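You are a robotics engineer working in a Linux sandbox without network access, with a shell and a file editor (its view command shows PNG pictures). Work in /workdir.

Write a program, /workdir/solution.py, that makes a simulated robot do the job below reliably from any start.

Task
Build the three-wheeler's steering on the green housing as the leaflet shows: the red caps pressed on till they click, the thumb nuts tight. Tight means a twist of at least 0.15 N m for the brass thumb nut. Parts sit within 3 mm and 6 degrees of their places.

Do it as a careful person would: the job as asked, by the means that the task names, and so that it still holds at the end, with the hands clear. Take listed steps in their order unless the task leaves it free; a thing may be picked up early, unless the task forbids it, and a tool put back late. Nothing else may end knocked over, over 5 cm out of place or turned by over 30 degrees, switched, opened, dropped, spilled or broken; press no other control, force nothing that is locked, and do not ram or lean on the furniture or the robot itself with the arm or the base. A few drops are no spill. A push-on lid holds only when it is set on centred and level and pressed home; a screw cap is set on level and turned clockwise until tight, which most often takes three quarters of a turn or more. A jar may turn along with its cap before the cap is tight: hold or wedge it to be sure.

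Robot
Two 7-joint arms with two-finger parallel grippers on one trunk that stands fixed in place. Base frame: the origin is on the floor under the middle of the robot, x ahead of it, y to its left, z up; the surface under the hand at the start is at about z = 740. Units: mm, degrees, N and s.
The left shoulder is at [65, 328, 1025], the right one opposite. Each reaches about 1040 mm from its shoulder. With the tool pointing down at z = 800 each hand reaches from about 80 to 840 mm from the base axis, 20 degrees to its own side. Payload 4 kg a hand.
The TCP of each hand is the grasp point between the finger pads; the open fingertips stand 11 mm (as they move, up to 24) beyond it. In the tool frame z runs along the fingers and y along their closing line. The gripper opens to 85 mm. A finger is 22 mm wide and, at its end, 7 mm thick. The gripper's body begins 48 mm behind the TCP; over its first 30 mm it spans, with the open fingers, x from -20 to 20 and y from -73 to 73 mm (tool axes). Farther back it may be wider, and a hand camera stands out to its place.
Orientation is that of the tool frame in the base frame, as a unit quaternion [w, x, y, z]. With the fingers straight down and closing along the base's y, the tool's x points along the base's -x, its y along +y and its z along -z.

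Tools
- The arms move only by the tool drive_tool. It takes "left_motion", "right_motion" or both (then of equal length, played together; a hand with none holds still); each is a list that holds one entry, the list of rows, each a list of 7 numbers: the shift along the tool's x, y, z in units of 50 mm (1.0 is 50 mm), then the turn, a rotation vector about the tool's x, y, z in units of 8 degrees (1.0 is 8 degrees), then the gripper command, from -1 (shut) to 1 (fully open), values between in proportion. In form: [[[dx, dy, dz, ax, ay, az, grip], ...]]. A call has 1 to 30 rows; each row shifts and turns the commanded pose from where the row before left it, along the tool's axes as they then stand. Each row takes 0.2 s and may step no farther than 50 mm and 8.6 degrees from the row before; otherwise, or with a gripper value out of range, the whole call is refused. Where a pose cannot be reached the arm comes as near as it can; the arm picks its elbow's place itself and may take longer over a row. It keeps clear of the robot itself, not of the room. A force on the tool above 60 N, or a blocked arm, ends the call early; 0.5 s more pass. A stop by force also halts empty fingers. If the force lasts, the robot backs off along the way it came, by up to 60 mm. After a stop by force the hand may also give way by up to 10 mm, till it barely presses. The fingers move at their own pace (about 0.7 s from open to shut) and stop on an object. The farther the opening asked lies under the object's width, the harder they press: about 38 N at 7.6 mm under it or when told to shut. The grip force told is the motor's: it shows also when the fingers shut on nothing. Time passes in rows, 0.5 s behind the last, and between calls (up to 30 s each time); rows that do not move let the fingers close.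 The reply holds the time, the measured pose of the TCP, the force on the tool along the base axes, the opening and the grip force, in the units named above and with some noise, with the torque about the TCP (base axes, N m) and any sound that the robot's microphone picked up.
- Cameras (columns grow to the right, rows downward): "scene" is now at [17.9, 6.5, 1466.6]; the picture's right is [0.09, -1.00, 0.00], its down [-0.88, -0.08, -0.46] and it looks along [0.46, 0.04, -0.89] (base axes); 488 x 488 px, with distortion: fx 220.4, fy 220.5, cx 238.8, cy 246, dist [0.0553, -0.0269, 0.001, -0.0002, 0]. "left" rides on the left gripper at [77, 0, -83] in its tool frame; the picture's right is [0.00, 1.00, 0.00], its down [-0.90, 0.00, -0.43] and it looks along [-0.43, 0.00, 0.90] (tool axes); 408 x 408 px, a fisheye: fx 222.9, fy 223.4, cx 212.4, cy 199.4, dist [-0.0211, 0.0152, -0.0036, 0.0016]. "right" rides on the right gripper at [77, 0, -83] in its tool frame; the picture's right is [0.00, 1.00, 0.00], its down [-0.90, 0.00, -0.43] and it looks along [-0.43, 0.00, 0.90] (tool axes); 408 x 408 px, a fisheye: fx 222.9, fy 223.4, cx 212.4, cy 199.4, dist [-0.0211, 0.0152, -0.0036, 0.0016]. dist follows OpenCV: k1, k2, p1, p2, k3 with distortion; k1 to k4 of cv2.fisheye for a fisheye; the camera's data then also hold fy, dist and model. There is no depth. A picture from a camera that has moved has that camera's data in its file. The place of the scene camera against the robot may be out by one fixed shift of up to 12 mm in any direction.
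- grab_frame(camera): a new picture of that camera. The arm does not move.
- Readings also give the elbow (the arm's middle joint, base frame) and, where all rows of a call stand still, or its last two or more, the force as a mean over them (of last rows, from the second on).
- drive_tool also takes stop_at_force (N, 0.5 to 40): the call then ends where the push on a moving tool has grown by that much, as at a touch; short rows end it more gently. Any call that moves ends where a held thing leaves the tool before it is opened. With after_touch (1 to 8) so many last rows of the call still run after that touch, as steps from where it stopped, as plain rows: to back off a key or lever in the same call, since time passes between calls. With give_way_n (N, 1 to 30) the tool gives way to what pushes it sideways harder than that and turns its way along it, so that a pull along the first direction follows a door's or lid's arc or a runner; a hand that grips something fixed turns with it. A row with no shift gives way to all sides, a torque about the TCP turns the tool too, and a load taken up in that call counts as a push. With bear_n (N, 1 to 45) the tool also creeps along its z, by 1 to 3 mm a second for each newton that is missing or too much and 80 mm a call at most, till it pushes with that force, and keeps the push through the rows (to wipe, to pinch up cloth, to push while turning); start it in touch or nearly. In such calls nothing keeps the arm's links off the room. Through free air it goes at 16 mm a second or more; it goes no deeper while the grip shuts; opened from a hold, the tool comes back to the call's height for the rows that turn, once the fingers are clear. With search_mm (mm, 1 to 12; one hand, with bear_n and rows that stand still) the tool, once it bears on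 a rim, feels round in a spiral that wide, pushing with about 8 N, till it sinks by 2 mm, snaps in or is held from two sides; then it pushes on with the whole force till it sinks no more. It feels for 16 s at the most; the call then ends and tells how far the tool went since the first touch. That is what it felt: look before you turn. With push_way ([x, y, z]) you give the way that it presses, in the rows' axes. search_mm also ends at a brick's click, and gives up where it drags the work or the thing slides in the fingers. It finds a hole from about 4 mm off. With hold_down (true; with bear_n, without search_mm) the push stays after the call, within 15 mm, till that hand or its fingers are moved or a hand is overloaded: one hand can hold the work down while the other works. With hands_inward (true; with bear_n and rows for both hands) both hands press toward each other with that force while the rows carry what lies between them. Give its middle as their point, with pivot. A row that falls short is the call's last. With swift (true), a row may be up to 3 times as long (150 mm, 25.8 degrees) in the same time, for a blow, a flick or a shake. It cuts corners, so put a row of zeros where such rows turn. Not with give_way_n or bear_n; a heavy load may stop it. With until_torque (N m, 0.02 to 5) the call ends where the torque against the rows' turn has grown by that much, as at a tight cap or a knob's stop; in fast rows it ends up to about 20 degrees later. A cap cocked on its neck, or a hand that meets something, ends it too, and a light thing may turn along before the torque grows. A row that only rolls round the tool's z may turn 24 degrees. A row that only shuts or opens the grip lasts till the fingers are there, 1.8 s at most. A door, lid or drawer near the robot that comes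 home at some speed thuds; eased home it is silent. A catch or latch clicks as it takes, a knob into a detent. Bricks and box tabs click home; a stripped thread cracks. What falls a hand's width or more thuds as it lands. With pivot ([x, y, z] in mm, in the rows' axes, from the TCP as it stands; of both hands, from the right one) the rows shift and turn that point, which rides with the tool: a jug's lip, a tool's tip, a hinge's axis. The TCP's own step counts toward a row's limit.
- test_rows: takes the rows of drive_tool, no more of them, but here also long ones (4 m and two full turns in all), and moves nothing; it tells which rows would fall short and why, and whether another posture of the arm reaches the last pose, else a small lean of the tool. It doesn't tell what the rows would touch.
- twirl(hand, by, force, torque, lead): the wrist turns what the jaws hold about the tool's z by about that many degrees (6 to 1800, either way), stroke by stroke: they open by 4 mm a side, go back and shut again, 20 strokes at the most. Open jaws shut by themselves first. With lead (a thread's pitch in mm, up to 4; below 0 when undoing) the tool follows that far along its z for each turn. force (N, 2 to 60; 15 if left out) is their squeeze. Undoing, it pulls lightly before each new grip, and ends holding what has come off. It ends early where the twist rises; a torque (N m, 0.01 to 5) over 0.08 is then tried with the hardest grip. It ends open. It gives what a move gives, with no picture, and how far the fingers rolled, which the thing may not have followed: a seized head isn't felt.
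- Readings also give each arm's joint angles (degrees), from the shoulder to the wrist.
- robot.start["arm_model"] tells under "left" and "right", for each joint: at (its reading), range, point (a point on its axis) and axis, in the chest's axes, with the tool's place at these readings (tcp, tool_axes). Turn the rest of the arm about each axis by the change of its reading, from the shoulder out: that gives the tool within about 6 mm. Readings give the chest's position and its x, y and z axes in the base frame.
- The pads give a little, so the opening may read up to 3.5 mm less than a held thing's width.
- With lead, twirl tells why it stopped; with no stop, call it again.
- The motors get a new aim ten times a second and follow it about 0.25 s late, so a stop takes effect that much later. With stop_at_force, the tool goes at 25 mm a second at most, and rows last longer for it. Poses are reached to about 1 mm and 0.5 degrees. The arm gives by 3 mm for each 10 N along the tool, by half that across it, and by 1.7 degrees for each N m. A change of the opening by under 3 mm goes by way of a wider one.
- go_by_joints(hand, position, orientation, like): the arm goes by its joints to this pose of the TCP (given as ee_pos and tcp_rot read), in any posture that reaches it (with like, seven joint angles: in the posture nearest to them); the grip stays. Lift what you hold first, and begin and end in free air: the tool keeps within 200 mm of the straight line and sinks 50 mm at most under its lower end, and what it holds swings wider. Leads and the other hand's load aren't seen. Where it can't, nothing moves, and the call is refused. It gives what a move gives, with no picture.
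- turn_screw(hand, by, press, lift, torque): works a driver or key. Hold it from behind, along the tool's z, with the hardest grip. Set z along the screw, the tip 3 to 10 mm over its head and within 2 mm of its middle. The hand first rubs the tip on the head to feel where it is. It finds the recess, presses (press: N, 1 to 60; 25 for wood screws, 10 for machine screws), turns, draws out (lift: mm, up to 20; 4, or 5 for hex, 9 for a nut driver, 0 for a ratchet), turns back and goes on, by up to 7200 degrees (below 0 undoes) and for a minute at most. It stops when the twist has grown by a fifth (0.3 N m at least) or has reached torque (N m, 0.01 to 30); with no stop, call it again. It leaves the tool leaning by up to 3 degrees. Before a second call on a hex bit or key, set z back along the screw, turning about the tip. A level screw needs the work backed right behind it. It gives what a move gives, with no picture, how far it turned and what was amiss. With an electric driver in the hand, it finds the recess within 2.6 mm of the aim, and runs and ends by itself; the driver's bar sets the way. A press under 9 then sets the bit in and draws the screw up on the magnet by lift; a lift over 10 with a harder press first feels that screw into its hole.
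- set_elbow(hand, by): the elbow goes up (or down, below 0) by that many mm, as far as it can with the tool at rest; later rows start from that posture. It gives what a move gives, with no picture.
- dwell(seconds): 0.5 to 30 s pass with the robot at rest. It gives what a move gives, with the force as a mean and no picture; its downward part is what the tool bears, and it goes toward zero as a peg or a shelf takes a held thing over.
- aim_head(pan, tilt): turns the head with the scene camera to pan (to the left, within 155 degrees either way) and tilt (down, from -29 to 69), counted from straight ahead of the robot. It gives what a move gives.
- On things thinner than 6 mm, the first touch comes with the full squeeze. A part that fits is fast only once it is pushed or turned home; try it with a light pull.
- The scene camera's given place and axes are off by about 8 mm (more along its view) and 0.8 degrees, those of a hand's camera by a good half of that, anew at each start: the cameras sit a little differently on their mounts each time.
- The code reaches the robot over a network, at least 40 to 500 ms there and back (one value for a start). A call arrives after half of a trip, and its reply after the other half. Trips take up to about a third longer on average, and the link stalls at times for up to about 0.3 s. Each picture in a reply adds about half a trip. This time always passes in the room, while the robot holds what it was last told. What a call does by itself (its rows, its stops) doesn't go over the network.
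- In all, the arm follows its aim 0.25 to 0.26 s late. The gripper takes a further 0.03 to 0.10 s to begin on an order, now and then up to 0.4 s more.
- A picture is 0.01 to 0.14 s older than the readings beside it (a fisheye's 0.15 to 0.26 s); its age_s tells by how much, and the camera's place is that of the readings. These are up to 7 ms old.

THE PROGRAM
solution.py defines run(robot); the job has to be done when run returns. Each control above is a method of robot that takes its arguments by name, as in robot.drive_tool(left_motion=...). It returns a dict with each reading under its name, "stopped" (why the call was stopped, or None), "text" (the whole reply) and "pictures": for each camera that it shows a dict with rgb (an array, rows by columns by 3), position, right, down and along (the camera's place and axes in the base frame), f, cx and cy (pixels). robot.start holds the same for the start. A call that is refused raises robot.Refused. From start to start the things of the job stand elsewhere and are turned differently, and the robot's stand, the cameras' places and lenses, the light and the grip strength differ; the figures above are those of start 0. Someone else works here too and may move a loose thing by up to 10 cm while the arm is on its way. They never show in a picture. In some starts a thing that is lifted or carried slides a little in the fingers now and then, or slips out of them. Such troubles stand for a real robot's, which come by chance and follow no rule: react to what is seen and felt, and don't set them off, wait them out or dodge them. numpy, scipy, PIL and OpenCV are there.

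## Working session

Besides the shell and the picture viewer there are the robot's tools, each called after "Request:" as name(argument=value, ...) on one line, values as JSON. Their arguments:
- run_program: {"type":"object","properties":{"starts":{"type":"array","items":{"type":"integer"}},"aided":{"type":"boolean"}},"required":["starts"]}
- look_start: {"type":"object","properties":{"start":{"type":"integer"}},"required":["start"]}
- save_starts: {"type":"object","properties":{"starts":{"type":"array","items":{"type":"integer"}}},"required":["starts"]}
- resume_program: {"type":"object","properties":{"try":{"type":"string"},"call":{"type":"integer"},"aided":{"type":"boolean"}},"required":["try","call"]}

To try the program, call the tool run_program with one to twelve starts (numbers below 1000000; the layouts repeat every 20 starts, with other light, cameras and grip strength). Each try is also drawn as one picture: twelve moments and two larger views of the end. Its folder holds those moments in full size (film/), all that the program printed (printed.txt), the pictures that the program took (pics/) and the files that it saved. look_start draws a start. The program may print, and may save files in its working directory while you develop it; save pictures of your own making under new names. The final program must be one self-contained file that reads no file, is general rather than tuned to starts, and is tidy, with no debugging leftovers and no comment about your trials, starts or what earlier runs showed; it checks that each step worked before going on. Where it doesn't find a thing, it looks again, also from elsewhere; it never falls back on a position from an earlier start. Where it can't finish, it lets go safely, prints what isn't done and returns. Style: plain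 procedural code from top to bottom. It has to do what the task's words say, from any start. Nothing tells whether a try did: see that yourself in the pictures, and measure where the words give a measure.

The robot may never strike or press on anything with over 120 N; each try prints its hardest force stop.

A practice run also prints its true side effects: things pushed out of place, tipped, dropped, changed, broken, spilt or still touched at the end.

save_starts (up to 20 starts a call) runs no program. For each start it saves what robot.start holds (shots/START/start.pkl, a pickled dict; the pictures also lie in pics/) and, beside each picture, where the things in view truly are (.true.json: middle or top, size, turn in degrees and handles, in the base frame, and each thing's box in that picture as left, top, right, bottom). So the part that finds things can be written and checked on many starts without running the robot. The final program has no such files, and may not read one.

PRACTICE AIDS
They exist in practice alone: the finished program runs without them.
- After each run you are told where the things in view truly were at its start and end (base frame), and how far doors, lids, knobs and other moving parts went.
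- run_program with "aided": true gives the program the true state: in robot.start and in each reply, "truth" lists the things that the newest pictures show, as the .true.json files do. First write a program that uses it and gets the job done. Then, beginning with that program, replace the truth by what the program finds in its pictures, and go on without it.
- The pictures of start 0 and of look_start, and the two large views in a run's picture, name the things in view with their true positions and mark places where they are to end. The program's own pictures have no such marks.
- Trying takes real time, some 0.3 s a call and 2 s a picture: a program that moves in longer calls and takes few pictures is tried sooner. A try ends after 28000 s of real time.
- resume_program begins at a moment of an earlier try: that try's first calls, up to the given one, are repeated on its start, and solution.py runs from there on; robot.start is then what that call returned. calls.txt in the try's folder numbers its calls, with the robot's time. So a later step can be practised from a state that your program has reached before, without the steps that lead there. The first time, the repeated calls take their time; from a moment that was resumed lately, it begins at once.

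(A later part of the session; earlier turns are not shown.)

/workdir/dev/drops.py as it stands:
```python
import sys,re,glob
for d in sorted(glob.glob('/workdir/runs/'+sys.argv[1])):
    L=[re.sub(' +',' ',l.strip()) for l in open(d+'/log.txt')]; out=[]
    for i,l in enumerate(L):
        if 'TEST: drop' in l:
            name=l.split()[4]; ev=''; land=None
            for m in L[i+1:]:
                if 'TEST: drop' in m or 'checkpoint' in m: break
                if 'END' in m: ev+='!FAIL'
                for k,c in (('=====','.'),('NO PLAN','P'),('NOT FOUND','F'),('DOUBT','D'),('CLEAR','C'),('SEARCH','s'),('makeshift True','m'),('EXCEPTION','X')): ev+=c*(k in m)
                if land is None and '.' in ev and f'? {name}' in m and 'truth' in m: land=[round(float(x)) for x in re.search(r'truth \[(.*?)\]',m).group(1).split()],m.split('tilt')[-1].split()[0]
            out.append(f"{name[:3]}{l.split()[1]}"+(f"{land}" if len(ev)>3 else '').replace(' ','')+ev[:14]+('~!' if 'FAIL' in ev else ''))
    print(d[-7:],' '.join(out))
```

```bash
cd /workdir; cat src/p5*; cat src/p3*
```

```text
# ---------------------------------------------------------------- finding the parts

def screens(*but):
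    """What can hide a part from a camera."""
    return [(solid, pose) for solid, pose in surroundings(*but)
            if not any(solid is other for other in (TABLE, WALLS, *state.cloth))]


def table_mask(view):
    """The pixels that show the table, not the hand, the leaflet or the room around."""
    if "table" not in view.maps:
        size = view.rgb.shape[0]
        grid = np.stack(np.meshgrid(*[np.arange(4, size, 8)] * 2), -1)
        ways = rays(view, grid.reshape(-1, 2))
        points = at_height(view, ways, TABLE_Z)
        seen = (ways[:, 2] < -0.35) & (np.abs(points[:, :2]) < [392, 592]).all(1)
        seen[seen] = in_sight(view, (points + 25 * ways)[seen], [(LEAFLET, pose_of(-4 * X))])
        view.maps["table"] = cv2.resize(seen.reshape(grid.shape[:2]).astype(np.float32), (size, size)) > 0.6
    return view.maps["table"]


def sightings(part, views):
    """Where the views agree on a patch of this part's colour and size, the surest places first."""
    colour, solid = part.looks[0]
    least, middle, most = np.sort(np.ptp(solid.points, axis=0))
    others = [(other.solid, other.pose) for other in state.parts if other is not part and other.pose is not None]
    others += [(FITTINGS, state.housing)] if colour == "silver" else []
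    lines = []
    for view in views:
        for ray, spread in patches(view, colour, table_mask(view)):
            for floor in (0, BOARD_Z, TABLE_Z):
                place = at_height(view, ray, floor + 0.45 * middle)
                if ground(place) > floor - 1:
                    break
            away = np.linalg.norm(place - view.eye)
            area = spread * away ** 2
            if 0.5 * least * middle < area < 2 * middle * most and not hidden(view.eye, (place + 8 * ray)[None], others)[0]:
                lines.append((place, np.eye(3) - np.outer(ray, ray), min(area, least * most) / away))
    if not lines:
        return []
    points, across, weights = map(np.array, zip(*lines))
    near, places = 6 + 0.1 * most, []
    while weights.max() > 0 and len(places) < 8:
        tries = []
        for point in points[weights > 0]:
            place = point
            for scale in (2, 1, 1):
                misses = np.linalg.norm(np.einsum("nij,nj->ni", across, points - place), axis=1)
                votes = weights / (1 + (misses / near / scale) ** 6)
                pulls = across * (votes / votes.sum())[:, None, None]
                place = np.linalg.solve(pulls.sum(0) + 0.003 * np.eye(3), np.einsum("nij,nj->i", pulls, points) + 0.003 * point)
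            tries.append((votes.sum(), place, misses < max(near, misses[weights > 0].min() + 1)))
        _, place, used = max(tries, key=lambda one: one[0])
        places.append(np.array([*place[:2], max(place[2], ground(place) + least / 2)]))
        weights = weights * ~used
    return places


def fill(view, looks, pose, things=None):
    """How much of the outline's inside has the right colour, leaving out what these things hide."""
    colour, solid = looks[0]
    inner = apply(pose, np.vstack([middle + share * (lump[::len(lump) // 24 + 1] - middle)
                                   for lump, middle in zip(solid.lumps, solid.middles) for share in (0.6, 0.85)]))
    shares = sample(colour_map(view, colour, False), project(view, inner)[None])[0]
    shown = np.maximum(in_sight(view, inner, things), shares) if things else 1
    return shares.mean() / max(np.mean(shown), 0.3)


def centred(part, rotation, place):
    return pose_of(place - rotation @ part.looks[0][1].middles[0], rotation)


def on_holder(place):
    return BOARD_Z + 1 < ground(place) < BOARD_Z + 9


def may_lean(part, pose):
    """Whether a part that lies flat in this pose has anything beside it to lean on, or rocks as the rod does."""
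    beside = clearance(part.solid, shifted(pose, 6 * Z), surroundings(part)) < 3.5
    return part.name == "rod" or (beside and not on_holder(pose[:3, 3])) or lowest(part, pose) > ground(pose[:3, 3]) + 2


def borne(part, found):
    """The fit, marked down if it would have the part sink into the ground or hang in the air."""
    sunk = -clearance(part.solid, found.pose, [(TABLE, np.eye(4)), (BOARD, np.eye(4)), (DECK, state.housing)])
    found.share -= 0.15 * ramp(max(sunk, clearance(part.solid, found.pose, surroundings(part))), 1.5, 3.5)
    return found


def identify_plain(part, views, place, things):
    """Try every way a part can lie flat; let it lean only if that fits clearly better."""
    flats = []
    for up in part.rests[:1 if on_holder(place) else None]:
        guesses = []
        for yaw in range(0, 360, 15):
            guess = pose_of(rotation=turn(Z, yaw) @ up_turn(up))
            if all(np.sum(guess * (other @ part.turns), axis=(1, 2)).max() < 3.97 for other in guesses):
                guesses.append(guess)
        guesses = sorted((shifted(guess, place) for guess in guesses),
                         key=lambda pose: -sum(fill(view, part.looks, pose) for view in views))
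        flats += [fit(views[:3], part.looks, guess, things, LYING, (10, 6, 3)) for guess in guesses[:2]]
    goal = state.housing @ part.goal
    if np.hypot(*(place - goal[:3, 3])[:2]) < 20:
        flats += [fit(views[:3], part.looks, shifted(goal, z * Z), things, LYING, (6, 3)) for z in (0, 5, 10)]
    best = [one.pose for one in sorted(flats, key=by_evidence)[-4:]]
    flat = max((borne(part, fit(views, part.looks, pose, things, LYING, (4, 2))) for pose in best),
               key=lambda one: one.share + 0.05 * (one.pose[2, 2] > 0.9))
    leaning = max((borne(part, fit(views, part.looks, pose, things, FREE, (8, 6, 4, 3, 2, 2))) for pose in best),
                  key=by_evidence)
    margin = 0.2 if part.name == "plate" else 0.08
    return leaning if leaning.share > flat.share + margin and may_lean(part, flat.pose) else flat


def rolled(part, pose, degrees):
    """A knuckle's pose turned about its wheel's axle."""
    return pose @ turned_about(np.eye(4), part.looks[0][1].middles[0], turn(Y, degrees))


def body_match(part, views, pose, things):
    """How many more of the visible spots on a knuckle's body are black than are not."""
    spots = apply(pose, [[x, 0, 10.3] for x in range(-52, 0, 6)] + [[0, 0, z] for z in (4, 12, 20)])
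    things = things + [(part.looks[0][1], pose)]
    return sum((sample(colour_map(view, "black"), project(view, spots)[None])[0] - 0.6) @ in_sight(view, spots, things)
               for view in views)


def identify_knuckle(part, views, place, things):
    """Fit the wheel first, then find on which side of it the body sits and how it is turned."""
    guesses = [centred(part, turn(Z, yaw) @ turn(X, lean), place)
               for lean, yaw in [(90, 0)] + [(30, yaw) for yaw in range(0, 360, 30)]]
    wheel = best_fit(views, part.looks[:1], guesses, things, FREE, (16, 12, 8, 4))
    if wheel.share < 0.4:
        return wheel
    guesses = [rolled(part, wheel.pose @ turned_about(np.eye(4), part.looks[0][1].middles[0], flip), roll)
               for flip in HALF_TURNS[:2] for roll in range(0, 360, 15)]
    guesses = [guess for guess in guesses if lowest(part, guess) > TABLE_Z - 9] or guesses
    guesses.sort(key=lambda pose: -body_match(part, views, pose, things))
    return max((fit(views, part.looks, guess, things, FREE) for guess in guesses[:5]), key=by_evidence)


def identify(part, views, place):
    """The part's most likely pose with its middle near this place, from the views that show it best."""
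    probes = place + radius_of(part) * box(-0.5, 0.5, -0.5, 0.5, 0, 0.2)
    views = sorted(views, key=lambda view: np.linalg.norm(view.eye - place)
                   / (in_sight(view, probes, screens(part)).mean() ** 2 + 0.01))[:4]
    things = in_the_way(screens(part), [view.eye for view in views], place, radius_of(part) + 5)
    found = (identify_knuckle if part.name == "knuckle" else identify_plain)(part, views, place, things)
    middle = apply(found.pose, part.looks[0][1].middles[0])
    on_its_pin = np.hypot(*(middle - (state.housing @ part.goal)[:3, 3])[:2]) < 5 and middle[2] > 0
    if middle[2] < TABLE_Z or (inside(middle, screens(part)) and not on_its_pin):
        found.share = 0
    elif part.name != "knuckle":
        found.share *= ramp(max(fill(view, part.looks, found.pose, things) for view in views), 0.2, 0.6)
    return found


def mirrored(pose):
    """Where the other knuckle would be if its wheel and arm lay as this one's do."""
    return pose @ pose_of(24 * Z, turn(X, 180))


def survey(parts, views):
    """Give each of these parts its pose from the views; twins go to the side of their places."""
    for name in ("knuckle", "plate", "cap", "block", "rod", "bush", "nut", "reflector"):
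        twins, fits = [part for part in parts if part.name == name], []
        for place in sightings(twins[0], views)[:len(twins) + 4] if twins else []:
            if sum(found.share > 0.8 for found in fits) < len(twins):
                fits.append(identify(twins[0], views, place))
        poses = []
        for found in sorted(fits, key=lambda found: -found.share):
            if found.share > 0.5 and all(gap(twins[0].solid, found.pose, twins[0].solid, pose) > -2 for pose in poses):
                poses.append(found.pose)
        for part, pose in zip(twins, sorted(poses[:len(twins)], key=lambda pose: -pose[1, 3])):
            part.pose = mirrored(pose) if name == "knuckle" and part is not twins[0] else pose


def spot_cloth(views):
    """The heap of cloth beside the board, if there is one, as a solid to keep clear of."""
    masks = [(colour_map(view, "teal") > 0.5) & table_mask(view) for view in views]
    view, mask = max(zip(views, masks), key=lambda pair: pair[1].sum())
    if mask.sum() < 1500:
        return []
    rim = max(cv2.findContours(mask.astype(np.uint8), cv2.RETR_EXTERNAL, cv2.CHAIN_APPROX_NONE)[0], key=len)
    foot = at_height(view, rays(view, cv2.convexHull(rim)[:, 0]), TABLE_Z + 25) - 25 * Z
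    return [solid_of(np.vstack([foot, foot - 30 * unit(foot - foot.mean(0)) + 70 * Z]))]


def examine(part, place, again=True):
    """Look closely from several sides for the part near this place; True if it is found."""
    arm, views, found = nearest_arm(place), [], None
    sides = [(-arm.side * heading, pitch) for heading, pitch in ((125, 55), (180, 85), (235, 55), (80, 50), (180, 45))]
    if part.name == "knuckle":
        x, y, _ = middle_of(part) - apply(part.pose, 12 * Z)
        sides[:3] = [(np.degrees(np.arctan2(y, x)) + aside, 42) for aside in (-70, 0, 70)]
    for heading, pitch in sides:
        views.append(look(arm, place, 200 if is_large(part) else 165, heading, pitch, screens(part), views))
        if len(views) < 3:
            continue
        places = sorted(sightings(part, views)[:4], key=lambda other: np.linalg.norm(other - place))
        fits = [identify(part, views, other) for other in places[:2] + [place] if np.linalg.norm(other - place) < 160]
        found = max(fits, key=lambda one: one.share * (one.evidence > 10))
        if found.share > 0.72:
            break
    if found.share < 0.52 or found.evidence < 10:
        return False
    part.pose = found.pose
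    if again and (np.linalg.norm(middle_of(part) - place) > 35 or found.share < 0.65):
        return examine(part, middle_of(part), False)
    above_ground = lowest(part, part.pose) - ground(middle_of(part))
    if abs(above_ground) < 2.5 and not is_large(part):
        part.pose = shifted(part.pose, -above_ground * Z)
    if part.name == "cap" and not on_holder(middle_of(part)):
        find_hole(part, arm, views)
    return part.name != "knuckle" or right_way_round(part, views)


def find_hole(part, arm, views):
    """A cap's outline is the same from both ends: turn its pose so that its foot is the end with the dark hole."""
    x, y, z = part.pose[:3, 2]
    if abs(z) < 0.7:
        views = views + [look(arm, middle_of(part), 165, np.degrees(np.arctan2(y * s, x * s)), 38) for s in SIDES]
    vote = 0
    for view in views:
        end = np.sign(part.pose[:3, 2] @ (view.eye - middle_of(part)))
        facing = abs(part.pose[:3, 2] @ unit(view.eye - middle_of(part)))
        hole, rim = (apply(part.pose, cylinder(0, 0, radius, 6 * end, 6 * end, 8)) for radius in (1, 5))
        if facing > 0.45 and in_sight(view, hole, screens(part)).all():
            dark, light = (np.median(sample(view.rgb, project(view, ring)[None])[0, :, 0]) for ring in (hole, rim))
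            vote += end * facing * (dark / light - 0.85)
            note("hole", end, facing, dark / light)  #D
    if vote < 0:
        part.pose = part.pose @ pose_of(rotation=turn(Y, 180))


def right_way_round(part, views):
    """Tell the two mirror knuckles apart by their pins; if they were mixed up, swap them and say False."""
    twin = next(other for other in named(part.name) if other is not part)
    own, other = (fit(views, one.looks, pose, screens(part), FREE) for one, pose in ((part, part.pose), (twin, mirrored(part.pose))))
    if twin.fitted or other.evidence < own.evidence + 8:
        return True
    part.pose, twin.pose = None if twin.pose is None else mirrored(twin.pose), other.pose
    return False


def nook_views(arm):
    """Close views over the housing and under its rim, on this arm's side."""
    views = []
    for x, y, z, heading, pitch in ((-40, 30, 5, 150, 50), (-80, 65, -34, 180, 80), (-45, 85, -34, 50, 45),
                                    (-10, 85, -34, 90, 55), (30, 80, -34, 140, 45), (70, 35, -34, 100, 45),
                                    (130, 60, -34, 90, 70), (190, 130, -34, 80, 60)):
        views.append(look(arm, (x, y * arm.side, z), 200, -arm.side * heading, pitch, screens(), views))
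    return views


def locate(part):
    """Find the part where it was last seen, or else anywhere on the table, or in the nooks round the housing."""
    last = np.zeros(3) if part.pose is None else middle_of(part)
    if part.pose is not None and examine(part, np.array([*last[:2], min(last[2], ground(last) + 45)])):
        return True
    first = nearest_arm(last)
    for search in (overview, nook_views):
        for arm in (first, state.arms[-first.side]):
            part.pose = None
            views = search(arm)
            fits = [identify(part, views, place) for place in sightings(part, views)]
            note("SEARCH:", arm.name, search.__name__, [(round(f.share, 2), f.pose[:3, 3]) for f in fits])  #D
            for found in sorted(fits, key=lambda one: -one.share)[:2]:
                part.pose = found.pose
                if found.share > 0.2 and examine(part, middle_of(part)):
                    return True
    part.pose = None
    return False


# ---------------------------------------------------------------- the arms

def make_arm(name, side):
    """Work out the arm's measures by turning the maker's model to its zero posture."""
    model = state.robot.start["arm_model"][name]
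    moved, points, axes = pose_of(state.robot.start["chest position"]), [], []
    for at, point, axis in zip(model["at"], model["point"], model["axis"]):
        points.append(apply(moved, point))
        axes.append(moved[:3, :3] @ axis)
        moved = moved @ turned_about(np.eye(4), np.array(point), turn(unit(axis), -at))
    heights = [points[1][2], points[3][2], points[5][2], apply(moved, model["tcp"])[2]]
    arm = SimpleNamespace(name=name, side=side, shoulder=np.array([*points[0][:2], heights[0]]),
                          links=np.diff(heights), signs=np.sign(np.sum(axes, axis=1)),
                          board=np.eye(4), opening=85.0, lens=None, lens_turn=np.eye(3), tint=np.ones(3))
    arm.aim = tool_pose(arm)
    arm.home = pose_of([340, 340 * side, 1000], turn(Z, -130 * side) @ turn(Y, 180))
    return arm


def tool_pose(arm):
    w, x, y, z = state.reading[arm.name + "_tcp_rot"]
    rotation = Rotation.from_quat([x, y, z, w]).as_matrix()
    return inverse(arm.board) @ pose_of(state.reading[arm.name + "_ee_pos"], rotation)


def opening_of(arm):
    return state.reading[arm.name + "_opening"]


def joints_of(arm):
    return np.array(state.reading[arm.name + "_joint angles"]) * arm.signs


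def set_board(arm, board):
    """Take `board`, a pose in the present frame, as the board's frame from now on."""
    arm.board = arm.board @ board
    arm.aim, arm.home = inverse(board) @ arm.aim, inverse(board) @ arm.home


def wrist_from_shoulder(arm, poses):
    return poses[..., :3, 3] - poses[..., :3, 2] * arm.links[2] - apply(inverse(arm.board), arm.shoulder)


def joints_for(arm, poses):
    """The joint angles that reach a pose, or each of many, with the elbow straight up."""
    upper, fore, _ = arm.links
    wrist = wrist_from_shoulder(arm, poses) @ arm.board[:3, :3].T
    span = np.clip(np.linalg.norm(wrist, axis=-1), 150, upper + fore - 0.1)
    swing = np.arctan2(wrist[..., 1], wrist[..., 0])
    lean = np.arccos(unit(wrist)[..., 2]) - np.arccos((upper ** 2 + span ** 2 - fore ** 2) / (2 * upper * span))
    bend = np.arccos((span ** 2 - upper ** 2 - fore ** 2) / (2 * upper * fore))
    hinge = np.stack([-np.sin(swing), np.cos(swing), 0 * swing], -1)
    forearm = np.stack([np.cos(swing) * np.sin(lean + bend), np.sin(swing) * np.sin(lean + bend), np.cos(lean + bend)], -1)
    m = np.stack([np.cross(hinge, forearm), hinge, forearm], -2) @ arm.board[:3, :3] @ poses[..., :3, :3]
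    return np.degrees([swing, lean, 0 * swing, bend, np.arctan2(m[..., 1, 2], m[..., 0, 2]),
                       np.arccos(np.clip(m[..., 2, 2], -1, 1)), np.arctan2(-m[..., 2, 1], m[..., 2, 0])])


def pose_for(arm, joints):
    pose = pose_of(arm.shoulder)
    for joint, axis, length in zip(joints, (Z, Y) * 4, (0, 0, arm.links[0], 0, arm.links[1], 0, arm.links[2])):
        pose = pose @ pose_of(length * Z, turn(axis, joint))
    return inverse(arm.board) @ pose @ pose_of(rotation=turn(Z, 180))


def strain(arm, poses):
    """0 for a pose in easy reach, up to 1 near the limits, infinite beyond them.

    The limits are those of the joints, and the room left to the trunk, the other arm and the wall.
    """
    q = joints_for(arm, poses)
    room = [q[3] - 13, 138 - q[3], 115 - abs(q[4]), q[5] - 14, 112 - q[5], (158 - abs(q[6])) / 2]
    for behind in (0, arm.links[2]):
        place = poses[..., :3, 3] - behind * poses[..., :3, 2]
        x, y, _ = np.moveaxis(apply(arm.board, place), -1, 0)
        room += [(arm.side * y + 70 + 0.8 * np.maximum(x - 340, 0)) / 6, (x - 170) / 3]
    room = np.min(room + [WALL_Y - 80 - place[..., 1]], axis=0)
    return np.where(room < 0, np.inf, np.clip(1 - room / 18, 0, 1))


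def within_reach(arm, pose):
    """The pose, drawn level toward the shoulder as far as the arm's length asks."""
    wrist = wrist_from_shoulder(arm, pose)
    level = np.sqrt(max((arm.links[0] + arm.links[1] - 8) ** 2 - wrist[2] ** 2, 1))
    return shifted(pose, -unit(wrist * [1, 1, 0]) * max(0, np.hypot(*wrist[:2]) - level))


def nearest_arm(place):
    return min(state.arms.values(), key=lambda arm: np.linalg.norm(apply(arm.board, place) - arm.shoulder))


def drive(arm, poses, step=45.0, pause=0, openings=None, **options):
    """Move through these poses in straight lines. False if the robot stopped on the way."""
    rows, aims = [], [arm.aim]
    for pose, opening in zip(poses, openings or [arm.opening] * len(poses)):
        start = aims[-1]
        shift, roll = pose[:3, 3] - start[:3, 3], turn_vector(start[:3, :3].T @ pose[:3, :3])
        count = int(max(np.linalg.norm(shift) / step, np.linalg.norm(roll) / 8.4)) + 1
        for _ in range(count):
            move = shift @ aims[-1][:3, :3] / count
            rows.append([*move / 50, *roll / count / 8, np.clip(opening / 42.5 - 1, -1, 1)])
            aims.append(aims[-1] @ pose_of(move, turn(roll / count)))
        arm.opening = opening
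    rows += [[0] * 6 + rows[-1][6:]] * pause
    aims += aims[-1:] * pause
    for first in range(0, len(rows), 30):
        motion = {arm.name + "_motion": [np.array(rows[first:first + 30], float).tolist()]}
        state.reading = state.robot.drive_tool(**motion, **options)
        state.sounds += [line for line in state.reading["text"].splitlines() if line.startswith("heard")]
        arm.aim, now = aims[min(first + 30, len(rows))], tool_pose(arm)
        if "lies on the row's line" in (state.reading["stopped"] or ""):
            way = unit(arm.aim[:3, 3] - aims[first][:3, 3])
            arm.aim = shifted(arm.aim, way * (way @ (now[:3, 3] - arm.aim[:3, 3])))
        astray = distance(arm.aim, now) > 9 or angle(arm.aim, now) > 3
        if astray and not options and not state.reading["stopped"]: note("ASTRAY:", delta(np.eye(4), arm.aim, now), len(rows), joints_of(arm), state.reading["text"].splitlines()[0][:200])  #D
        if astray or distance(aims[0], now) > 60 or "bear_n" in options or "measured one" in (state.reading["stopped"] or ""):
            arm.aim = now
        if astray or state.reading["stopped"]:
            return False
    return True


def set_fingers(arm, opening):
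    drive(arm, [arm.aim], openings=[float(np.clip(opening, 0, 85))])


def feel(arm, shift, force=5.0, step=4.0):
    """Shift the hand slowly. False if it touched something on the way."""
    return drive(arm, [shifted(arm.aim, shift)], step, stop_at_force=force)


def press(arm, force, depth=0, **options):
    """Bear straight down with this force, long enough to sink by this depth."""
    drive(arm, [arm.aim], pause=2 + int(depth / 2), bear_n=force, push_way=(-arm.aim[2, :3]).tolist(), **options)


def settle(arm, pose, tolerance=0.35):
    """Correct the aim until the measured TCP is at the pose; the joints stick a little."""
    for _ in range(5):
        now = tool_pose(arm)
        error = pose[:3, 3] - now[:3, 3]
        if np.hypot(*error[:2]) < tolerance and abs(error[2]) < tolerance + 0.3 and angle(pose, now) < 0.5:
            return
        gain = 1.0 if np.linalg.norm(error) > 1.5 else 0.7
        roll = turn_vector(pose[:3, :3] @ now[:3, :3].T) * (angle(pose, now) > 0.4)
        if not drive(arm, [pose_of(arm.aim[:3, 3] + gain * error, turn(roll) @ arm.aim[:3, :3])], 5, stop_at_force=8):
            return


def set_posture(arm, pose):
    """Go to a pose in free air by the joints, ending with the elbow straight up."""
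    target = arm.board @ pose
    x, y, z, w = Rotation.from_matrix(target[:3, :3]).as_quat().tolist()
    try:
        state.reading = state.robot.go_by_joints(
            hand=arm.name, position=target[:3, 3].tolist(), orientation=[w, x, y, z],
            like=(joints_for(arm, pose) * arm.signs).tolist())
    except state.robot.Refused:
        return False
    arrived = distance(tool_pose(arm), pose) < 3
    arm.aim = pose if arrived else tool_pose(arm)
    return arrived


def elbow_room(arm):
    return WALL_Y - apply(inverse(arm.board), state.reading[arm.name + "_elbow"])[1]


def raise_elbow(arm):
    """The elbow drifts sideways as the hand turns; bring it back up, and sooner if it nears the wall."""
    if elbow_room(arm) < 135 and joints_of(arm)[2] < -8:
        note("tuck", elbow_room(arm), joints_of(arm)[2])  #D
        if set_posture(arm, arm.aim):
            note("tucked", elbow_room(arm), joints_of(arm)[2])  #D
            return
    elif abs(joints_of(arm)[2]) < 25:
        return
    state.reading = state.robot.set_elbow(hand=arm.name, by=300)
    drive(arm, [arm.aim], pause=2)
    note("elbow", joints_of(arm)[2], elbow_room(arm))  #D


def follow(arm, way, step, **options):
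    """Drive along a way through free air, in stages so short that the elbow cannot drift into the wall.

    False if the robot stops, or if the wrist has swung through its straight posture.
    """
    while way and joints_of(arm)[5] > 0:
        count = max(int((elbow_room(arm) - 75) / 15), 3)
        if not drive(arm, way[:count], step, pause=2, **options):
            return False
        raise_elbow(arm)
        way = way[count:]
    return joints_of(arm)[5] > 0


def swing(arm, start, end):
    """Poses along an even turn of the joints, never sinking below the straight line."""
    q0, q1 = joints_for(arm, start), joints_for(arm, end)
    count = int(max(np.abs(q1 - q0).max() / 7.5, distance(start, end) / 40)) + 1
    path = []
    for share in np.arange(1, count) / count:
        pose = pose_for(arm, q0 + share * (q1 - q0))
        pose[2, 3] = start[2, 3] + share * (end[2, 3] - start[2, 3])
        path.append(within_reach(arm, pose))
    return path + [end]


def holding(arm):
    return arm.opening == 0 and opening_of(arm) > 2.5


def travel(arm, goal, held=None):
    """Bring the hand, and the part it holds, to a pose in free air by the lowest clear way."""
    other = state.arms[-arm.side]
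    if goal is not arm.home and distance(other.aim, other.home) > 30:
        travel(other, other.home)
    things = surroundings(held)
    load = [(solid, np.eye(4)) for solid in hand_solids(max(arm.opening, opening_of(arm)))]
    load += [(held.solid, held.hold)] if held else []
    best = None
    for height, corner in product((TABLE_Z, 40, 70, 100, 130, 160, 200, 240), ((400, 600), (140, 480), (60, 420))):
        lifted = [within_reach(arm, shifted(pose, max(0, height - pose[2, 3]) * Z)) for pose in (arm.aim, goal)]
        ends = [shifted(pose, [*np.minimum(corner - pose[:2, 3], 0), 0]) for pose in lifted]
        path = [lifted[0], ends[0], *swing(arm, *ends), lifted[1]]
        room = min(clearance(solid, pose @ at, things, (after @ at - pose @ at)[:3, 3])
                   for pose, after in zip(path, path[1:]) for solid, at in load)
        if best is None or room > best[0] + 1:
            best = room, [arm.aim, *path, goal]
        if room > 13:
            break
    if best[0] < 8: note("TIGHT:", best[0], arm.aim[:3, 3], goal[:3, 3])  #D
    way = [pose for before, pose in zip(best[1], best[1][1:]) if not np.allclose(before, pose, atol=1e-3)]
    if follow(arm, way or [goal], 30 if held else 45, **({"stop_at_force": 10} if best[0] < 3 else {})):
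        return True
    note("TRAVEL FAILED", goal[:3, 3], goal[:3, 2], distance(goal, tool_pose(arm)), angle(goal, tool_pose(arm)), joints_of(arm), joints_for(arm, goal))  #D
    if held and not holding(arm):
        return False
    feel(arm, within_reach(arm, shifted(arm.aim, max(0, 170 - arm.aim[2, 3]) * Z))[:3, 3] - arm.aim[:3, 3], 15)
    above = within_reach(arm, shifted(goal, max(0, 170 - goal[2, 3]) * Z))
    return set_posture(arm, above) and drive(arm, [goal], 30, pause=2)
```

```bash
cd /workdir; cat dev/t_slip2.py dev/L.sh dev/ev.sh dev/log.py dev/t_resume.py; python3 dev/drops.py '024*'
```

```text
_travel, _follow = travel, follow
DEV.rng = None; DEV.dropped = []; DEV.cut = None
QUOTA = dict(cap=2, nut=2, rod=2, plate=1)
def travel(arm, goal, held=None):
    if DEV.rng is None: DEV.rng = np.random.default_rng(int(np.sum(state.robot.start['pictures']['scene']['rgb'])))
    DEV.cut = None
    if held and np.hypot(*(goal @ held.hold)[:2, 3]) < 100:
        n = sum(held is p for p in DEV.dropped)
        if n < QUOTA.get(held.name, DEV.rng.random() < 0.2):
            DEV.dropped.append(held); DEV.cut = held, arm
    return _travel(arm, goal, held)
def follow(arm, way, step, **o):
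    if not DEV.cut or DEV.cut[1] is not arm: return _follow(arm, way, step, **o)
    held, DEV.cut = DEV.cut[0], None
    k = int(DEV.rng.integers(max(len(way) // 4, 1), len(way))); u = DEV.rng.random(); a, b = way[k - 1], way[k]
    end = pose_of(a[:3, 3] + u * (b - a)[:3, 3], turn(u * turn_vector(b[:3, :3] @ a[:3, :3].T)) @ a[:3, :3])
    _follow(arm, way[:k] + [end], step, **o)
    if holding(arm):
        note("TEST: drop", held.name, (end @ held.hold)[:3, 3])
        set_fingers(arm, opening_of(arm) + (20 if held.name == 'knuckle' else 6)); set_fingers(arm, 0)
    return False
L () 
{ 
    awk -v a=$2 -v b=$3 '{n=substr($2,2)+0} n>=a&&n<=b' runs/$1/log.txt | sed 's/  */ /g' | cut -d' ' -f3- | cut -c1-${4:-200}
}
#!/bin/bash
# unusual events of the runs
for d in /workdir/runs/$1; do echo "## ${d##*/} $(tail -1 $d/log.txt)"; python3 - $d/log.txt <<'PY'
import sys,re
cur=None; seen={}; 
for l in open(sys.argv[1]):
    l=re.sub(' +',' ',l.strip()); w=l.split(' ',2); b=w[2]
    if b.startswith('====='):
        again=b==cur; cur=b
        if not again: continue
    elif not re.search(r'NO PLAN|NOT FOUND|LOST|REPLAN|TRAVEL|no travel|MISSING|examined.*False|^! (?!.*snap)(?!twirl.*rose to)|draw out|caught False|rest \(|[A-Z]{4,}:',b): continue
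    k=(cur,b[:8]); seen[k]=seen.get(k,0)+1
    if seen[k]<=2: print(' ',w[1],(cur or '')[6:].replace('.00',''),'|','again' if b.startswith('==') else b[:170])
PY
done


# ---- development logging (not part of the final program)
import pickle, time, os, copy
np.set_printoptions(suppress=True, precision=1, linewidth=200)
DEV = SimpleNamespace(f=open('log.txt', 'w', buffering=1), calls=0, truth=[], views=[], marks=[], pics=0)
def fmt(a):
    if isinstance(a, (float, np.floating)): return f'{a:.2f}'
    if isinstance(a, tuple): return '(' + ' '.join(map(fmt, a)) + ')'
    return str(a)
def note(*a): print(f"{state.reading['time']:7.1f} #{DEV.calls}", *map(fmt, a), file=DEV.f)
def delta(frame, a, b): return np.r_[(b[:3, 3] - a[:3, 3]) @ frame[:3, :3], turn_vector(b[:3, :3] @ a[:3, :3].T) @ frame[:3, :3]]
def compare(part):
    if part.pose is None: return note('  ?', part.name, 'MISSING')
    q = part.solid.points; c = apply(part.pose, (q.min(0) + q.max(0)) / 2); arm = nearest_arm(c)
    ts = [(apply(inverse(arm.board), t['centre']), t) for t in DEV.truth if part.name in t['name']]
    extra = ()
    if ts:
        tc, t = min(ts, key=lambda x: np.linalg.norm(x[0] - c)); extra = ('truth', tc, 'err', c - tc, 'tilt', t['tilt'], 'yaw', t['yaw'])
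    note('  ?', part.name, c, 'tilt', round(np.degrees(np.arccos(np.clip(part.pose[2, 2], -1, 1)))), part.pose[2, :3], *extra)
def mark(view, part):
    if holding(view.arm):
        q = part.solid.points; c = apply(part.pose, (q.min(0) + q.max(0)) / 2)
        ts = [(apply(inverse(view.arm.board), t['centre']), t) for t in DEV.last if part.name in t['name']]
        if ts:
            tc, t = min(ts, key=lambda x: np.linalg.norm(x[0] - c))
            note('  intool', part.name, apply(inverse(view.tool), tc), 'err', (c - tc) @ view.tool[:3, :3], 'tilt', round(np.degrees(np.arccos(np.clip(part.pose[2, 2], -1, 1)))), t['tilt'])
    DEV.marks.append(dict(n=view.n, part=[p is part for p in state.parts].index(True), poses=[p.pose for p in state.parts], housing=state.housing))
def snapshot():
    return dict(arms=state.arms, cloth=state.cloth, housing=state.housing, parts=[(p.pose, p.fitted) for p in state.parts], calls=DEV.calls)
def dump():
    pickle.dump(dict(snapshot(), views=DEV.views, marks=DEV.marks), open('data.pkl', 'wb'))
def checkpoint(part):
    k = [p is part for p in state.parts].index(True); note('checkpoint', k)
    pickle.dump(snapshot(), open(f'cp{k}.pkl', 'wb')); dump()
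class Spy:
    def __init__(self, robot): self.r = robot; self.start = robot.start; self.Refused = robot.Refused
    def __getattr__(self, name):
        def call(**kw):
            DEV.calls += 1
            r = getattr(self.r, name)(**kw)
            if name == 'grab_frame':
                DEV.pics += 1
                new = [t for t in r.get('truth', []) if 'tilt' in t]
                for n in {t['name'] for t in new}:
                    mine = [t for t in new if t['name'] == n]; old = [t for t in DEV.truth if t['name'] == n]
                    old = [o for o in old if all(np.linalg.norm(np.subtract(o['centre'], t['centre'])) > 10 for t in mine)]
                    DEV.truth = [t for t in DEV.truth if t['name'] != n] + (mine + old)[:2]
                DEV.last = new
            else:
                heard = [l for l in r['text'].splitlines() if l.startswith('heard')]
                if heard or (r['stopped'] and 'as much as was asked' not in r['stopped'] and 'it sank and' not in r['stopped']): note('   !', name, heard, (r['stopped'] or '')[:90], r['left_ft_force'], r['right_ft_force'])
            return r
        return call
_take_view = take_view
def take_view(arm):
    v = _take_view(arm); v.n = len(DEV.views)
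    DEV.views.append(dict(side=arm.side, call=DEV.calls, pic=DEV.pics, truth=DEV.last, poses=[p.pose for p in state.parts], housing=state.housing, **{k: getattr(v, k) for k in ('axes', 'raw_tool', 'opening', 'focal', 'centre', 'dist')}))
    return v
_examine = examine
def examine(part, place, *a):
    ok = _examine(part, place, *a); note('examined', part.name, place, ok); return ok
_run = run
def run(robot):
    try: _run(Spy(robot))
    finally: dump(); note('END cpu', time.process_time())

def take_stock():
    d = pickle.load(open(RESUME, 'rb'))
    state.arms, state.cloth, state.housing = d['arms'], d['cloth'], d['housing']; DEV.calls = d['calls']
    for p, (pose, fitted) in zip(state.parts, d['parts']): p.pose, p.fitted = pose, fitted
    return True
def make_arm(*a): return None
start66 ref#71.. blo#170. bus#272.s rod#478([93,47,-30],'106').sm......m.... rod#922.ss cap#1040. cap#1078. cap#1146. cap#1184([-93,-71,-33],'90').m... pla#1349. nut#1415... nut#1505.m. nut#1609... nut#1695([-18,-34,6],'0').P.P.P.P.P.P.P~!
start67 blo#109.s bus#236. rod#438([99,81,-22],'180')..m...........~!
start68 ref#69.s
start71 blo#159. rod#386([93,166,-30],'106').m............ rod#975([95,357,-32],'99')..!FAIL~!
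start72 blo#149. rod#476([-29,192,-30],'106').m.. rod#560([-270,172,-42],'106').... cap#725.. cap#791.s cap#873. cap#908([-50,-106,-33],'87').P.P.P.P.P.P.P~!
start73 ref#64... rod#481([-157,-31,-37],'123').m......... rod#763([-32,68,30],'73').ssssF.ssssF.s cap#1139. cap#1174.. cap#1288.. cap#1355([-28,-44,6],'180').P.P.P.P.P.P.P~!
start74 ref#66.. blo#176. bus#289. rod#472. rod#503. cap#588. cap#631NoneDDDD.ssssF.sss~!
start75 bus#214. bus#294. rod#447. rod#480NoneDD.ssssF.ssssF~!
start78 ref#89.. blo#189. rod#504. rod#537. cap#611. cap#649.. cap#765([-70,-77,-34],'180').P.P.P.P.P.P.P~!
start79 bus#175. knu#345([-204,260,-17],'90').............!~!
start81 blo#139. bus#214. rod#387([81,54,-7],'23').m.m. rod#471([-24,-21,18],'41').ssm.m.m.m.m.m~!
start85 blo#147. bus#227. knu#508. rod#580. rod#618None.ssssF.ssssF.s~!
```

```bash
cd /workdir; source dev/L.sh; L 024_start71 386 700 170 | grep -E "=====|\?|MOVE|gripped|REPLAN|set down|LOST|!|intool" | head -70
```

```text
#388 LOST
#398 ? rod [ 43.7 123.9 102.3] tilt 2 [-0. -0. 1.] truth [ 64.2 164.9 3.1] err [-20.4 -40.9 99.1] tilt 0 yaw -40.00
#398 ===== rod 0.00
#411 ? rod [ 92.8 165.7 -30.1] tilt 106 [ 1. -0. -0.3] truth [ 93.2 165.8 -29.9] err [-0.3 -0.1 -0.2] tilt 106 yaw -51.00
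#411 MOVE left 5 makeshift cost 23.05 stand 0 tool [-0.2 -0.2 -1. ] rest ([ 16.2 472.1 -43.1] [1. 0. 0.1])
#421 gripped 4.70 5 [0.1 0.5 1.5]
#423 intool rod [27.7 -0.2 21.7] err [-0.4 0.2 0.4] tilt 108 105
#428 set down [ 15.9 471. -42.8] 0.22
#430 ===== rod 0.00
#440 ? rod [ 12.2 465.4 -42.4] tilt 106 [ 1. -0. -0.3] truth [ 12.6 464.9 -41.9] err [-0.4 0.4 -0.6] tilt 106 yaw 150.00
#440 MOVE left 28 plain cost 13.44 stand 0 tool [ 0.1 0.2 -1. ] rest ([ 13.8 472.1 -43.1] [1. 0. 0.1])
#453 gripped 28.10 28 [-0.1 -0.2 1. ]
#455 intool rod [14.7 0.7 22.7] err [-0.1 -0.6 0.7] tilt 104 106
#457 set down [ 13.9 472. -43.6] -0.64
#459 ===== rod 0.00
#467 ? rod [ 15.4 469.9 -42.9] tilt 90 [ 1. 0. -0.] truth [ 15.6 469.9 -42.9] err [-0.2 -0.1 -0. ] tilt 90 yaw -150.00
#467 MOVE left 28 plain cost 6.56 stand 0 tool [-0.4 0.6 -0.7] rest None
#477 gripped 28.00 28 [-0.1 0.8 -0.6]
#479 intool rod [ 2. 0.2 31.5] err [ 1.2 -0.2 0.6] tilt 102 90
#479 REPLAN False (9.91 False)
#481 set down [ 15.8 472.8 -40.8] 2.09
#491 ? rod [ 15.8 470.3 -40.4] tilt 82 [-1. 0. 0.1] truth [ 15.6 461.9 -41.9] err [0.2 8.3 1.5] tilt 106 yaw -180.00
#491 ===== rod 0.00
#518 ? rod [ 15.9 462.3 -42.6] tilt 106 [ 1. -0. -0.3] truth [ 15.6 461.9 -41.9] err [ 0.3 0.3 -0.8] tilt 106 yaw -180.00
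#518 MOVE left 28 plain cost 13.38 stand 0 tool [-0. 0.3 -1. ] rest ([ 13.8 472.1 -43.1] [1. 0. 0.1])
#523 gripped 27.80 28 [ 1. 0.5 -0.6]
#525 intool rod [-14.9 -0.3 23.1] err [-0.1 0.1 -0.4] tilt 108 106
#528 set down [ 13.1 472.5 -42.3] 0.76
#530 ===== rod 0.00
#565 ? rod [ 16.9 466.3 -42.8] tilt 106 [ 1. -0. -0.3] truth [ 16.6 465.9 -41.9] err [ 0.3 0.3 -0.9] tilt 106 yaw -150.00
#565 MOVE left 28 plain cost 13.42 stand 0 tool [-0.1 0.2 -1. ] rest ([ 13.8 472.1 -43.1] [1. 0. 0.1])
#571 gripped 28.00 28 [ 1. -0.1 0.8]
#573 intool rod [-14.5 0.5 22.6] err [ 0.1 -0.3 0.2] tilt 108 106
#576 set down [ 13.5 471.5 -42.4] 0.58
#578 ===== rod 0.00
#616 ? rod [ 17.4 465.8 -43.3] tilt 106 [ 1. -0. -0.3] truth [ 17.6 465.9 -41.9] err [-0.2 -0.2 -1.4] tilt 106 yaw -150.00
#616 MOVE left 28 plain cost 13.54 stand 0 tool [-0.1 0.2 -1. ] rest ([ 13.8 472.1 -43.1] [1. 0. 0.1])
#627 gripped 28.10 28 [0.5 0.5 0.8]
#629 intool rod [-14.4 -0.1 22.2] err [-0.2 -0. -0.4] tilt 109 106
#632 set down [ 13.6 472.6 -42.1] 0.99
#634 ===== rod 0.00
#671 ? rod [ 17.4 467. -42.9] tilt 106 [ 1. -0. -0.3] truth [ 17.6 466.9 -41.9] err [-0.2 0.1 -1. ] tilt 106 yaw -150.00
#671 MOVE left 28 plain cost 13.45 stand 0 tool [-0.1 0.2 -1. ] rest ([ 13.8 472.1 -43.1] [1. 0. 0.1])
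#684 gripped 28.00 28 [ 1.1 -0.3 0.4]
#686 intool rod [14. -0.6 21.9] err [-0. 0.7 1.3] tilt 105 106
#688 set down [ 13.8 472.5 -43.6] -0.71
#690 ===== rod 0.00
```

```bash
cd /workdir; source dev/L.sh; F='\? rod|MOVE|REPLAN|LOST|!|intool|sits|NO '; c() { echo "## $1"; L $1 $2 $3 200 | grep -E "$F" | sed -E 's/truth \[[^]]*\] //; s/stand 0 //; s/cost /c/' | cut -c1-110 | head -$4; }; c 024_start72 476 700 30; c 024_start67 438 700 16
```

```text
## 024_start72
#478 LOST
#489 ? rod [ 17. 192. 101.8] tilt 7 [-0. -0.1 1. ] err [ 46.4 -0.4 131.4] tilt 106 yaw -136.00
#502 ? rod [-29.2 192.1 -30.7] tilt 106 [ 1. 0. -0.3] err [ 0.2 -0.2 -1. ] tilt 106 yaw -136.00
#502 MOVE left 5 makeshift c23.34 tool [ 0.2 -0.2 -1. ] rest ([-216.2 97.9 -43.1] [1. 0. 0.1])
#510 intool rod [-27.5 0.5 21. ] err [ 0.1 -0.7 1.5] tilt 106 106
#522 ? rod [-213. 103.9 -41.8] tilt 106 [ 1. -0. -0.3] err [-0.3 -0.1 -0.1] tilt 106 yaw 150.00
#522 MOVE left 28 plain c12.81 tool [-0.1 -0.2 -1. ] rest ([-216.2 97.9 -43.1] [1. 0. 0.1])
#530 intool rod [-15.7 0.9 22.9] err [ 0.2 -0.8 0.8] tilt 109 106
#545 ? rod [-215.3 99.9 -42.6] tilt 90 [ 1. -0. -0.] err [ 0.4 -0.1 0.1] tilt 90 yaw 150.00
#545 MOVE left 28 plain c7.14 tool [-0.4 -0.6 -0.7] rest None
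#559 intool rod [-0.4 -0.4 31.1] err [-0.3 0.1 0.7] tilt 89 90
#561 ! drive_tool ['heard: thud'] [0.7, -0.1, -0.5] [0.0, -0.4, 0.1]
#562 LOST
#570 ? rod [-241.4 203.6 99. ] tilt 59 [-0.8 0.3 0.5] err [ 29. 31.4 140.7] tilt 106 yaw 162.00
#595 ? rod [-270.1 171.8 -42.7] tilt 106 [ 1. 0. -0.3] err [ 0.3 -0.4 -1. ] tilt 106 yaw 162.00
#595 MOVE left 28 plain c13.17 tool [ 0.1 0.3 -1. ] rest ([-216.2 97.9 -43.1] [1. 0. 0.1])
#606 intool rod [-14.5 -0.3 22.6] err [-0.5 0.2 0.5] tilt 109 106
#619 ? rod [-212.5 102.6 -42.2] tilt 106 [ 1. -0. -0.3] err [ 0.2 -0.3 -0.6] tilt 106 yaw -30.00
#619 MOVE left 28 plain c12.91 tool [-0.1 -0.2 -1. ] rest ([-216.2 97.9 -43.1] [1. 0. 0.1])
#631 intool rod [-15.2 -0.2 22.7] err [0.3 0.2 0.6] tilt 108 106
#643 ? rod [-213.6 101.9 -41.9] tilt 106 [ 1. -0. -0.3] err [ 0.1 -0.1 -0.3] tilt 106 yaw -30.00
#643 MOVE left 28 plain c12.84 tool [-0.1 -0.2 -1. ] rest ([-216.2 97.9 -43.1] [1. 0. 0.1])
#652 intool rod [-14.9 -0.1 23.4] err [0.2 0.1 0.8] tilt 108 106
#669 ? rod [-216.4 96.7 -42.6] tilt 90 [ 1. -0. -0.] err [-0.7 -0.3 0.1] tilt 90 yaw -30.00
#669 MOVE left 28 plain c6.98 tool [-0.4 -0.6 -0.7] rest None
#681 intool rod [-1.1 0.5 30.2] err [0.3 0.6 0.7] tilt 89 90
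#684 intool rod [-0.6 -0.5 30.2] err [-0.3 2.4 0.9] tilt 1 2
## 024_start67
#439 ! drive_tool ['heard: thud'] [-0.2, 0.2, 0.6] [0.7, 0.0, -0.3]
#440 LOST
#450 ? rod [119.6 81.2 100.5] tilt 1 [-0. 0. 1.] err [-20.6 -23.1 93.9] tilt 0 yaw -90.00
#457 ? rod [ 99.4 81.5 -21.5] tilt 16 [-0.3 0. 1. ] err [0.3 0.1 0.9] tilt 180 yaw -90.00
#457 MOVE left 28 plain c0.61 tool [-0. 0. -1.] rest None
#479 ? rod [ 99.4 81.5 -21.5] tilt 16 [-0.3 0. 1. ] err [0.3 0.1 0.9] tilt 180 yaw -90.00
#485 ? rod [ 99.5 82. -22.5] tilt 180 [ 0. -0. -1.] err [ 0.3 0.6 -0. ] tilt 180 yaw -90.00
#485 MOVE left 13.40 makeshift c51.28 tool [ 0. 0. -1.] rest ([-214.5 -0.3 -29.4] [ 0. 0.2 -1. ])
#499 intool rod [27.8 -0.1 19.9] err [-0.2 -0.1 -0.1] tilt 179 180
#510 ? rod [-218.8 2.8 -34. ] tilt 0 [ 0. -0. 1.] err [0.2 0.9 0.4] tilt 180 yaw 150.00
#510 MOVE left 28 plain c0.00 tool [ 0. 0. -1.] rest None
#537 ? rod [-218.8 2.8 -34. ] tilt 0 [ 0. -0. 1.] err [ 0.2 -0.1 0.4] tilt 180 yaw 149.00
#543 ? rod [-219.5 3.3 -33.9] tilt 0 [ 0. -0. 1.] err [-0.5 0.4 0.5] tilt 180 yaw 149.00
#543 MOVE left 28 plain c0.00 tool [ 0. 0. -1.] rest None
#568 ? rod [-219.5 3.3 -33.9] tilt 0 [ 0. -0. 1.] err [0.5 0.4 0.5] tilt 180 yaw 149.00
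#574 ? rod [-220.3 3.7 -33.9] tilt 0 [ 0. -0. 1.] err [-0.3 0.8 0.5] tilt 180 yaw 149.00
```

```bash
cd /workdir; cat dev/h.py; ls dev; cat dev/mc2.py
```

```text
import pickle, json, glob, sys, time, os
for _f in sorted(glob.glob('/workdir/src/p*.py')): exec(compile(open(_f).read(), _f, 'exec'))
np.set_printoptions(suppress=True, precision=2, linewidth=170)
def boot(s):
    st = pickle.load(open(f'/workdir/shots/{s%20}/start.pkl', 'rb'))
    wake(SimpleNamespace(start=st, aim_head=lambda **k: st, grab_frame=lambda **k: st))
def pngview(f):
    p = json.load(open(f[:-4] + '.json')); arm = state.arms[1 if 'left' in f else -1]
    axes = Rotation.from_matrix(np.array([p[k] for k in ("right", "down", "along")]).T).as_matrix()
    R = axes @ Rotation.from_matrix(np.array([[0, 1, 0], [-.903, 0, -.43], [-.43, 0, .903]])).as_matrix()
    raw = pose_of(np.array(p['position']) - R @ [77, 0, -83], R)
    v = SimpleNamespace(arm=arm, rgb=cv2.imread(f)[..., ::-1].astype(np.float32), maps={}, axes=axes, raw_tool=raw, opening=85,
        focal=np.array([p['f'], p['fy']]), centre=np.array([p['cx'], p['cy']]), dist=np.array(p['dist']))
    if arm.lens is None: arm.lens = (np.array(p["position"]) - raw[:3, 3]) @ axes
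    place_camera(v); return v
def draw(view, items, things=[], sc=2, crop=None, text=''):
    im = cv2.resize(np.ascontiguousarray(view.rgb[..., ::-1]).astype(np.uint8), None, fx=sc, fy=sc, interpolation=cv2.INTER_CUBIC)
    for looks, pose in items:
        e = match_edges(view, looks, pose, things, 2)
        for p, ok, d in zip(project(view, e[:, :3]), e[:, 7], e[:, 6]):
            cv2.circle(im, tuple(np.round((p + .5) * sc - .5).astype(int).tolist()), 1 if sc > 2 else 0, (255, 255, 0) if ok and abs(d) < 1 else (255, 0, 255), -1)
    if crop:
        looks, pose = items[0]; c = (project(view, apply(pose, looks[0][1].middles[0])) + .5) * sc
        im = cv2.getRectSubPix(im, (int(crop * sc), int(crop * sc)), (float(c[0]), float(c[1])))
    cv2.putText(im, text, (3, 12), 0, .4, (255, 255, 255), 1)
    return im
def sheet(ims, cols, f='/workdir/pics/m.png'):
    h = max(i.shape[0] for i in ims); w = max(i.shape[1] for i in ims)
    ims = [cv2.copyMakeBorder(i, 0, h - i.shape[0], 0, w - i.shape[1], 0) for i in ims]
    while len(ims) % cols: ims.append(ims[0] * 0)
    cv2.imwrite(f, np.vstack([np.hstack(ims[i:i + cols]) for i in range(0, len(ims), cols)]))
def load(run):
    d = pickle.load(open(f'{run}/data.pkl', 'rb')); boot(int(run.split('start')[1]))
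    state.arms = d['arms']; vs = []
    for p in d['views']:
        v = SimpleNamespace(**p); v.arm = state.arms[v.side]; v.rgb = v.rgb.astype(np.float32); v.maps = {}; place_camera(v); vs.append(v)
    for a in state.arms.values(): balance_colours(a, [v for v in vs if v.arm is a and v.tag == 'cal']); adjust_mount(a, [v for v in vs if v.arm is a and v.tag in ('cal','over')]); [place_camera(v) for v in vs]
    for t in d['truth']: t['c'] = apply(inverse(state.arms[1].board), t['centre'])
    return vs, d['truth']
RUNS = sorted(glob.glob('/workdir/runs/011*'))
def raw(v, sc=1, text=''): return draw(v, [], sc=sc, text=text)
def note(*a): pass
def mark(*a): pass
def delta(frame, a, b): return np.r_[(b[:3, 3] - a[:3, 3]) @ frame[:3, :3], turn_vector(b[:3, :3] @ a[:3, :3].T) @ frame[:3, :3]]
def load2(run):
    """views of a logged run, pictures loaded lazily by view(n)"""
    global D, RUN
    RUN = glob.glob(f'/workdir/runs/{run}')[-1]
    D = pickle.load(open(f'{RUN}/data.pkl', 'rb')); boot(int(RUN.split('start')[1]))
    state.arms, state.cloth, state.housing = D['arms'], D['cloth'], D['housing']
    for p, (pose, fitted) in zip(state.parts, D['parts']): p.pose, p.fitted = pose, fitted
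    D['files'] = sorted([f for f in glob.glob(f'{RUN}/pics/*.png') if not os.path.basename(f).startswith('000_')], key=lambda f: int(os.path.basename(f).split('_')[0]))
    return D
def view_at(call, restore=True):
    p = min(D['views'], key=lambda v: abs(v['call'] - call))
    v = SimpleNamespace(**p); v.arm = state.arms[v.side]; v.maps = {}; v.n = [q is p for q in D['views']].index(True)
    v.rgb = cv2.imread(D['files'][v.pic - 1])[..., ::-1].astype(np.float32); place_camera(v)
    if restore:
        state.housing = v.housing
        for part, pose in zip(state.parts, v.poses): part.pose = pose
    for t in v.truth: t['c'] = apply(inverse(v.arm.board), t['centre'])
    return v
def marked(call, sc=3, crop=130):
    v = view_at(call); ms = [m for m in D['marks'] if m['n'] == v.n]
    if not ms: return raw(v, text=str(v.call))
    m = ms[-1]; state.housing = m['housing']
    for part, pose in zip(state.parts, m['poses']): part.pose = pose
    p = state.parts[m['part']]
    return draw(v, [(p.looks, p.pose)], screens(p), sc=sc, crop=crop, text=str(v.call))
L.sh
ba.py
base.py
block.pkl
c1.py
c10.py
c11.py
c12.py
c13.py
c14.py
c15.py
c16.py
c17.py
c18.py
c19.py
c2.py
c20.py
c21.py
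c3.py
c4.py
c5.py
c6.py
c7.py
c8.py
c9.py
cap.pkl
chk.py
collect.py
d1.py
d10.py
d11.py
d12.py
d13.py
d14.py
d15.py
d2.py
d3.py
d4.py
d5.py
d6.py
d7.py
d8.py
d9.py
drops.py
e1.py
e2.py
e3.py
e_hold.py
e_ident.py
e_pin.py
e_re.py
e_re2.py
e_survey.py
ed.py
ev.sh
fit_h.py
fit_h2.py
fit_k.py
fit_k2.py
fit_o.py
g.py
h.pkl
h.py
h2.pkl
iktest.py
k.pkl
knuckle.pkl
log.py
mc.py
mc2.py
mc3.py
mc4.py
mc_drop.pkl
mc_start.pkl
names.py
poses20.pkl
poses22.pkl
poses25.pkl
poses29.pkl
poses31.pkl
poses32.pkl
poses33.pkl
poses34.pkl
poses36.pkl
poses39.pkl
push.py
rec.py
rod.pkl
room.py
show.py
st.py
su.py
t1.py
t2.py
t3.py
t4.py
t5.py
t_askew.py
t_drop.py
t_resume.py
t_slip.py
t_slip2.py
vt.py
import sys; A=sys.argv; sys.argv=['', 'drop','0','0']
exec(open('/workdir/dev/mc.py').read())
bad=[x for f in ('drop','start') for x in pickle.load(open(f'/workdir/dev/mc_{f}.pkl','rb')) if x[3] is None]
for n,(r,k,q,_,_) in enumerate(bad):
    p=setup(r,k); p.pose=q
    if p.name not in A[1].split(','): continue
    t=time.time(); m=plan(p)
    print(n,p.name,q[:3,3].round(),q[2,:3].round(1),m and (round(m.cost,1),(m.pose@m.grasp.pose)[:3,2].round(1)),round(time.time()-t),flush=True)
```

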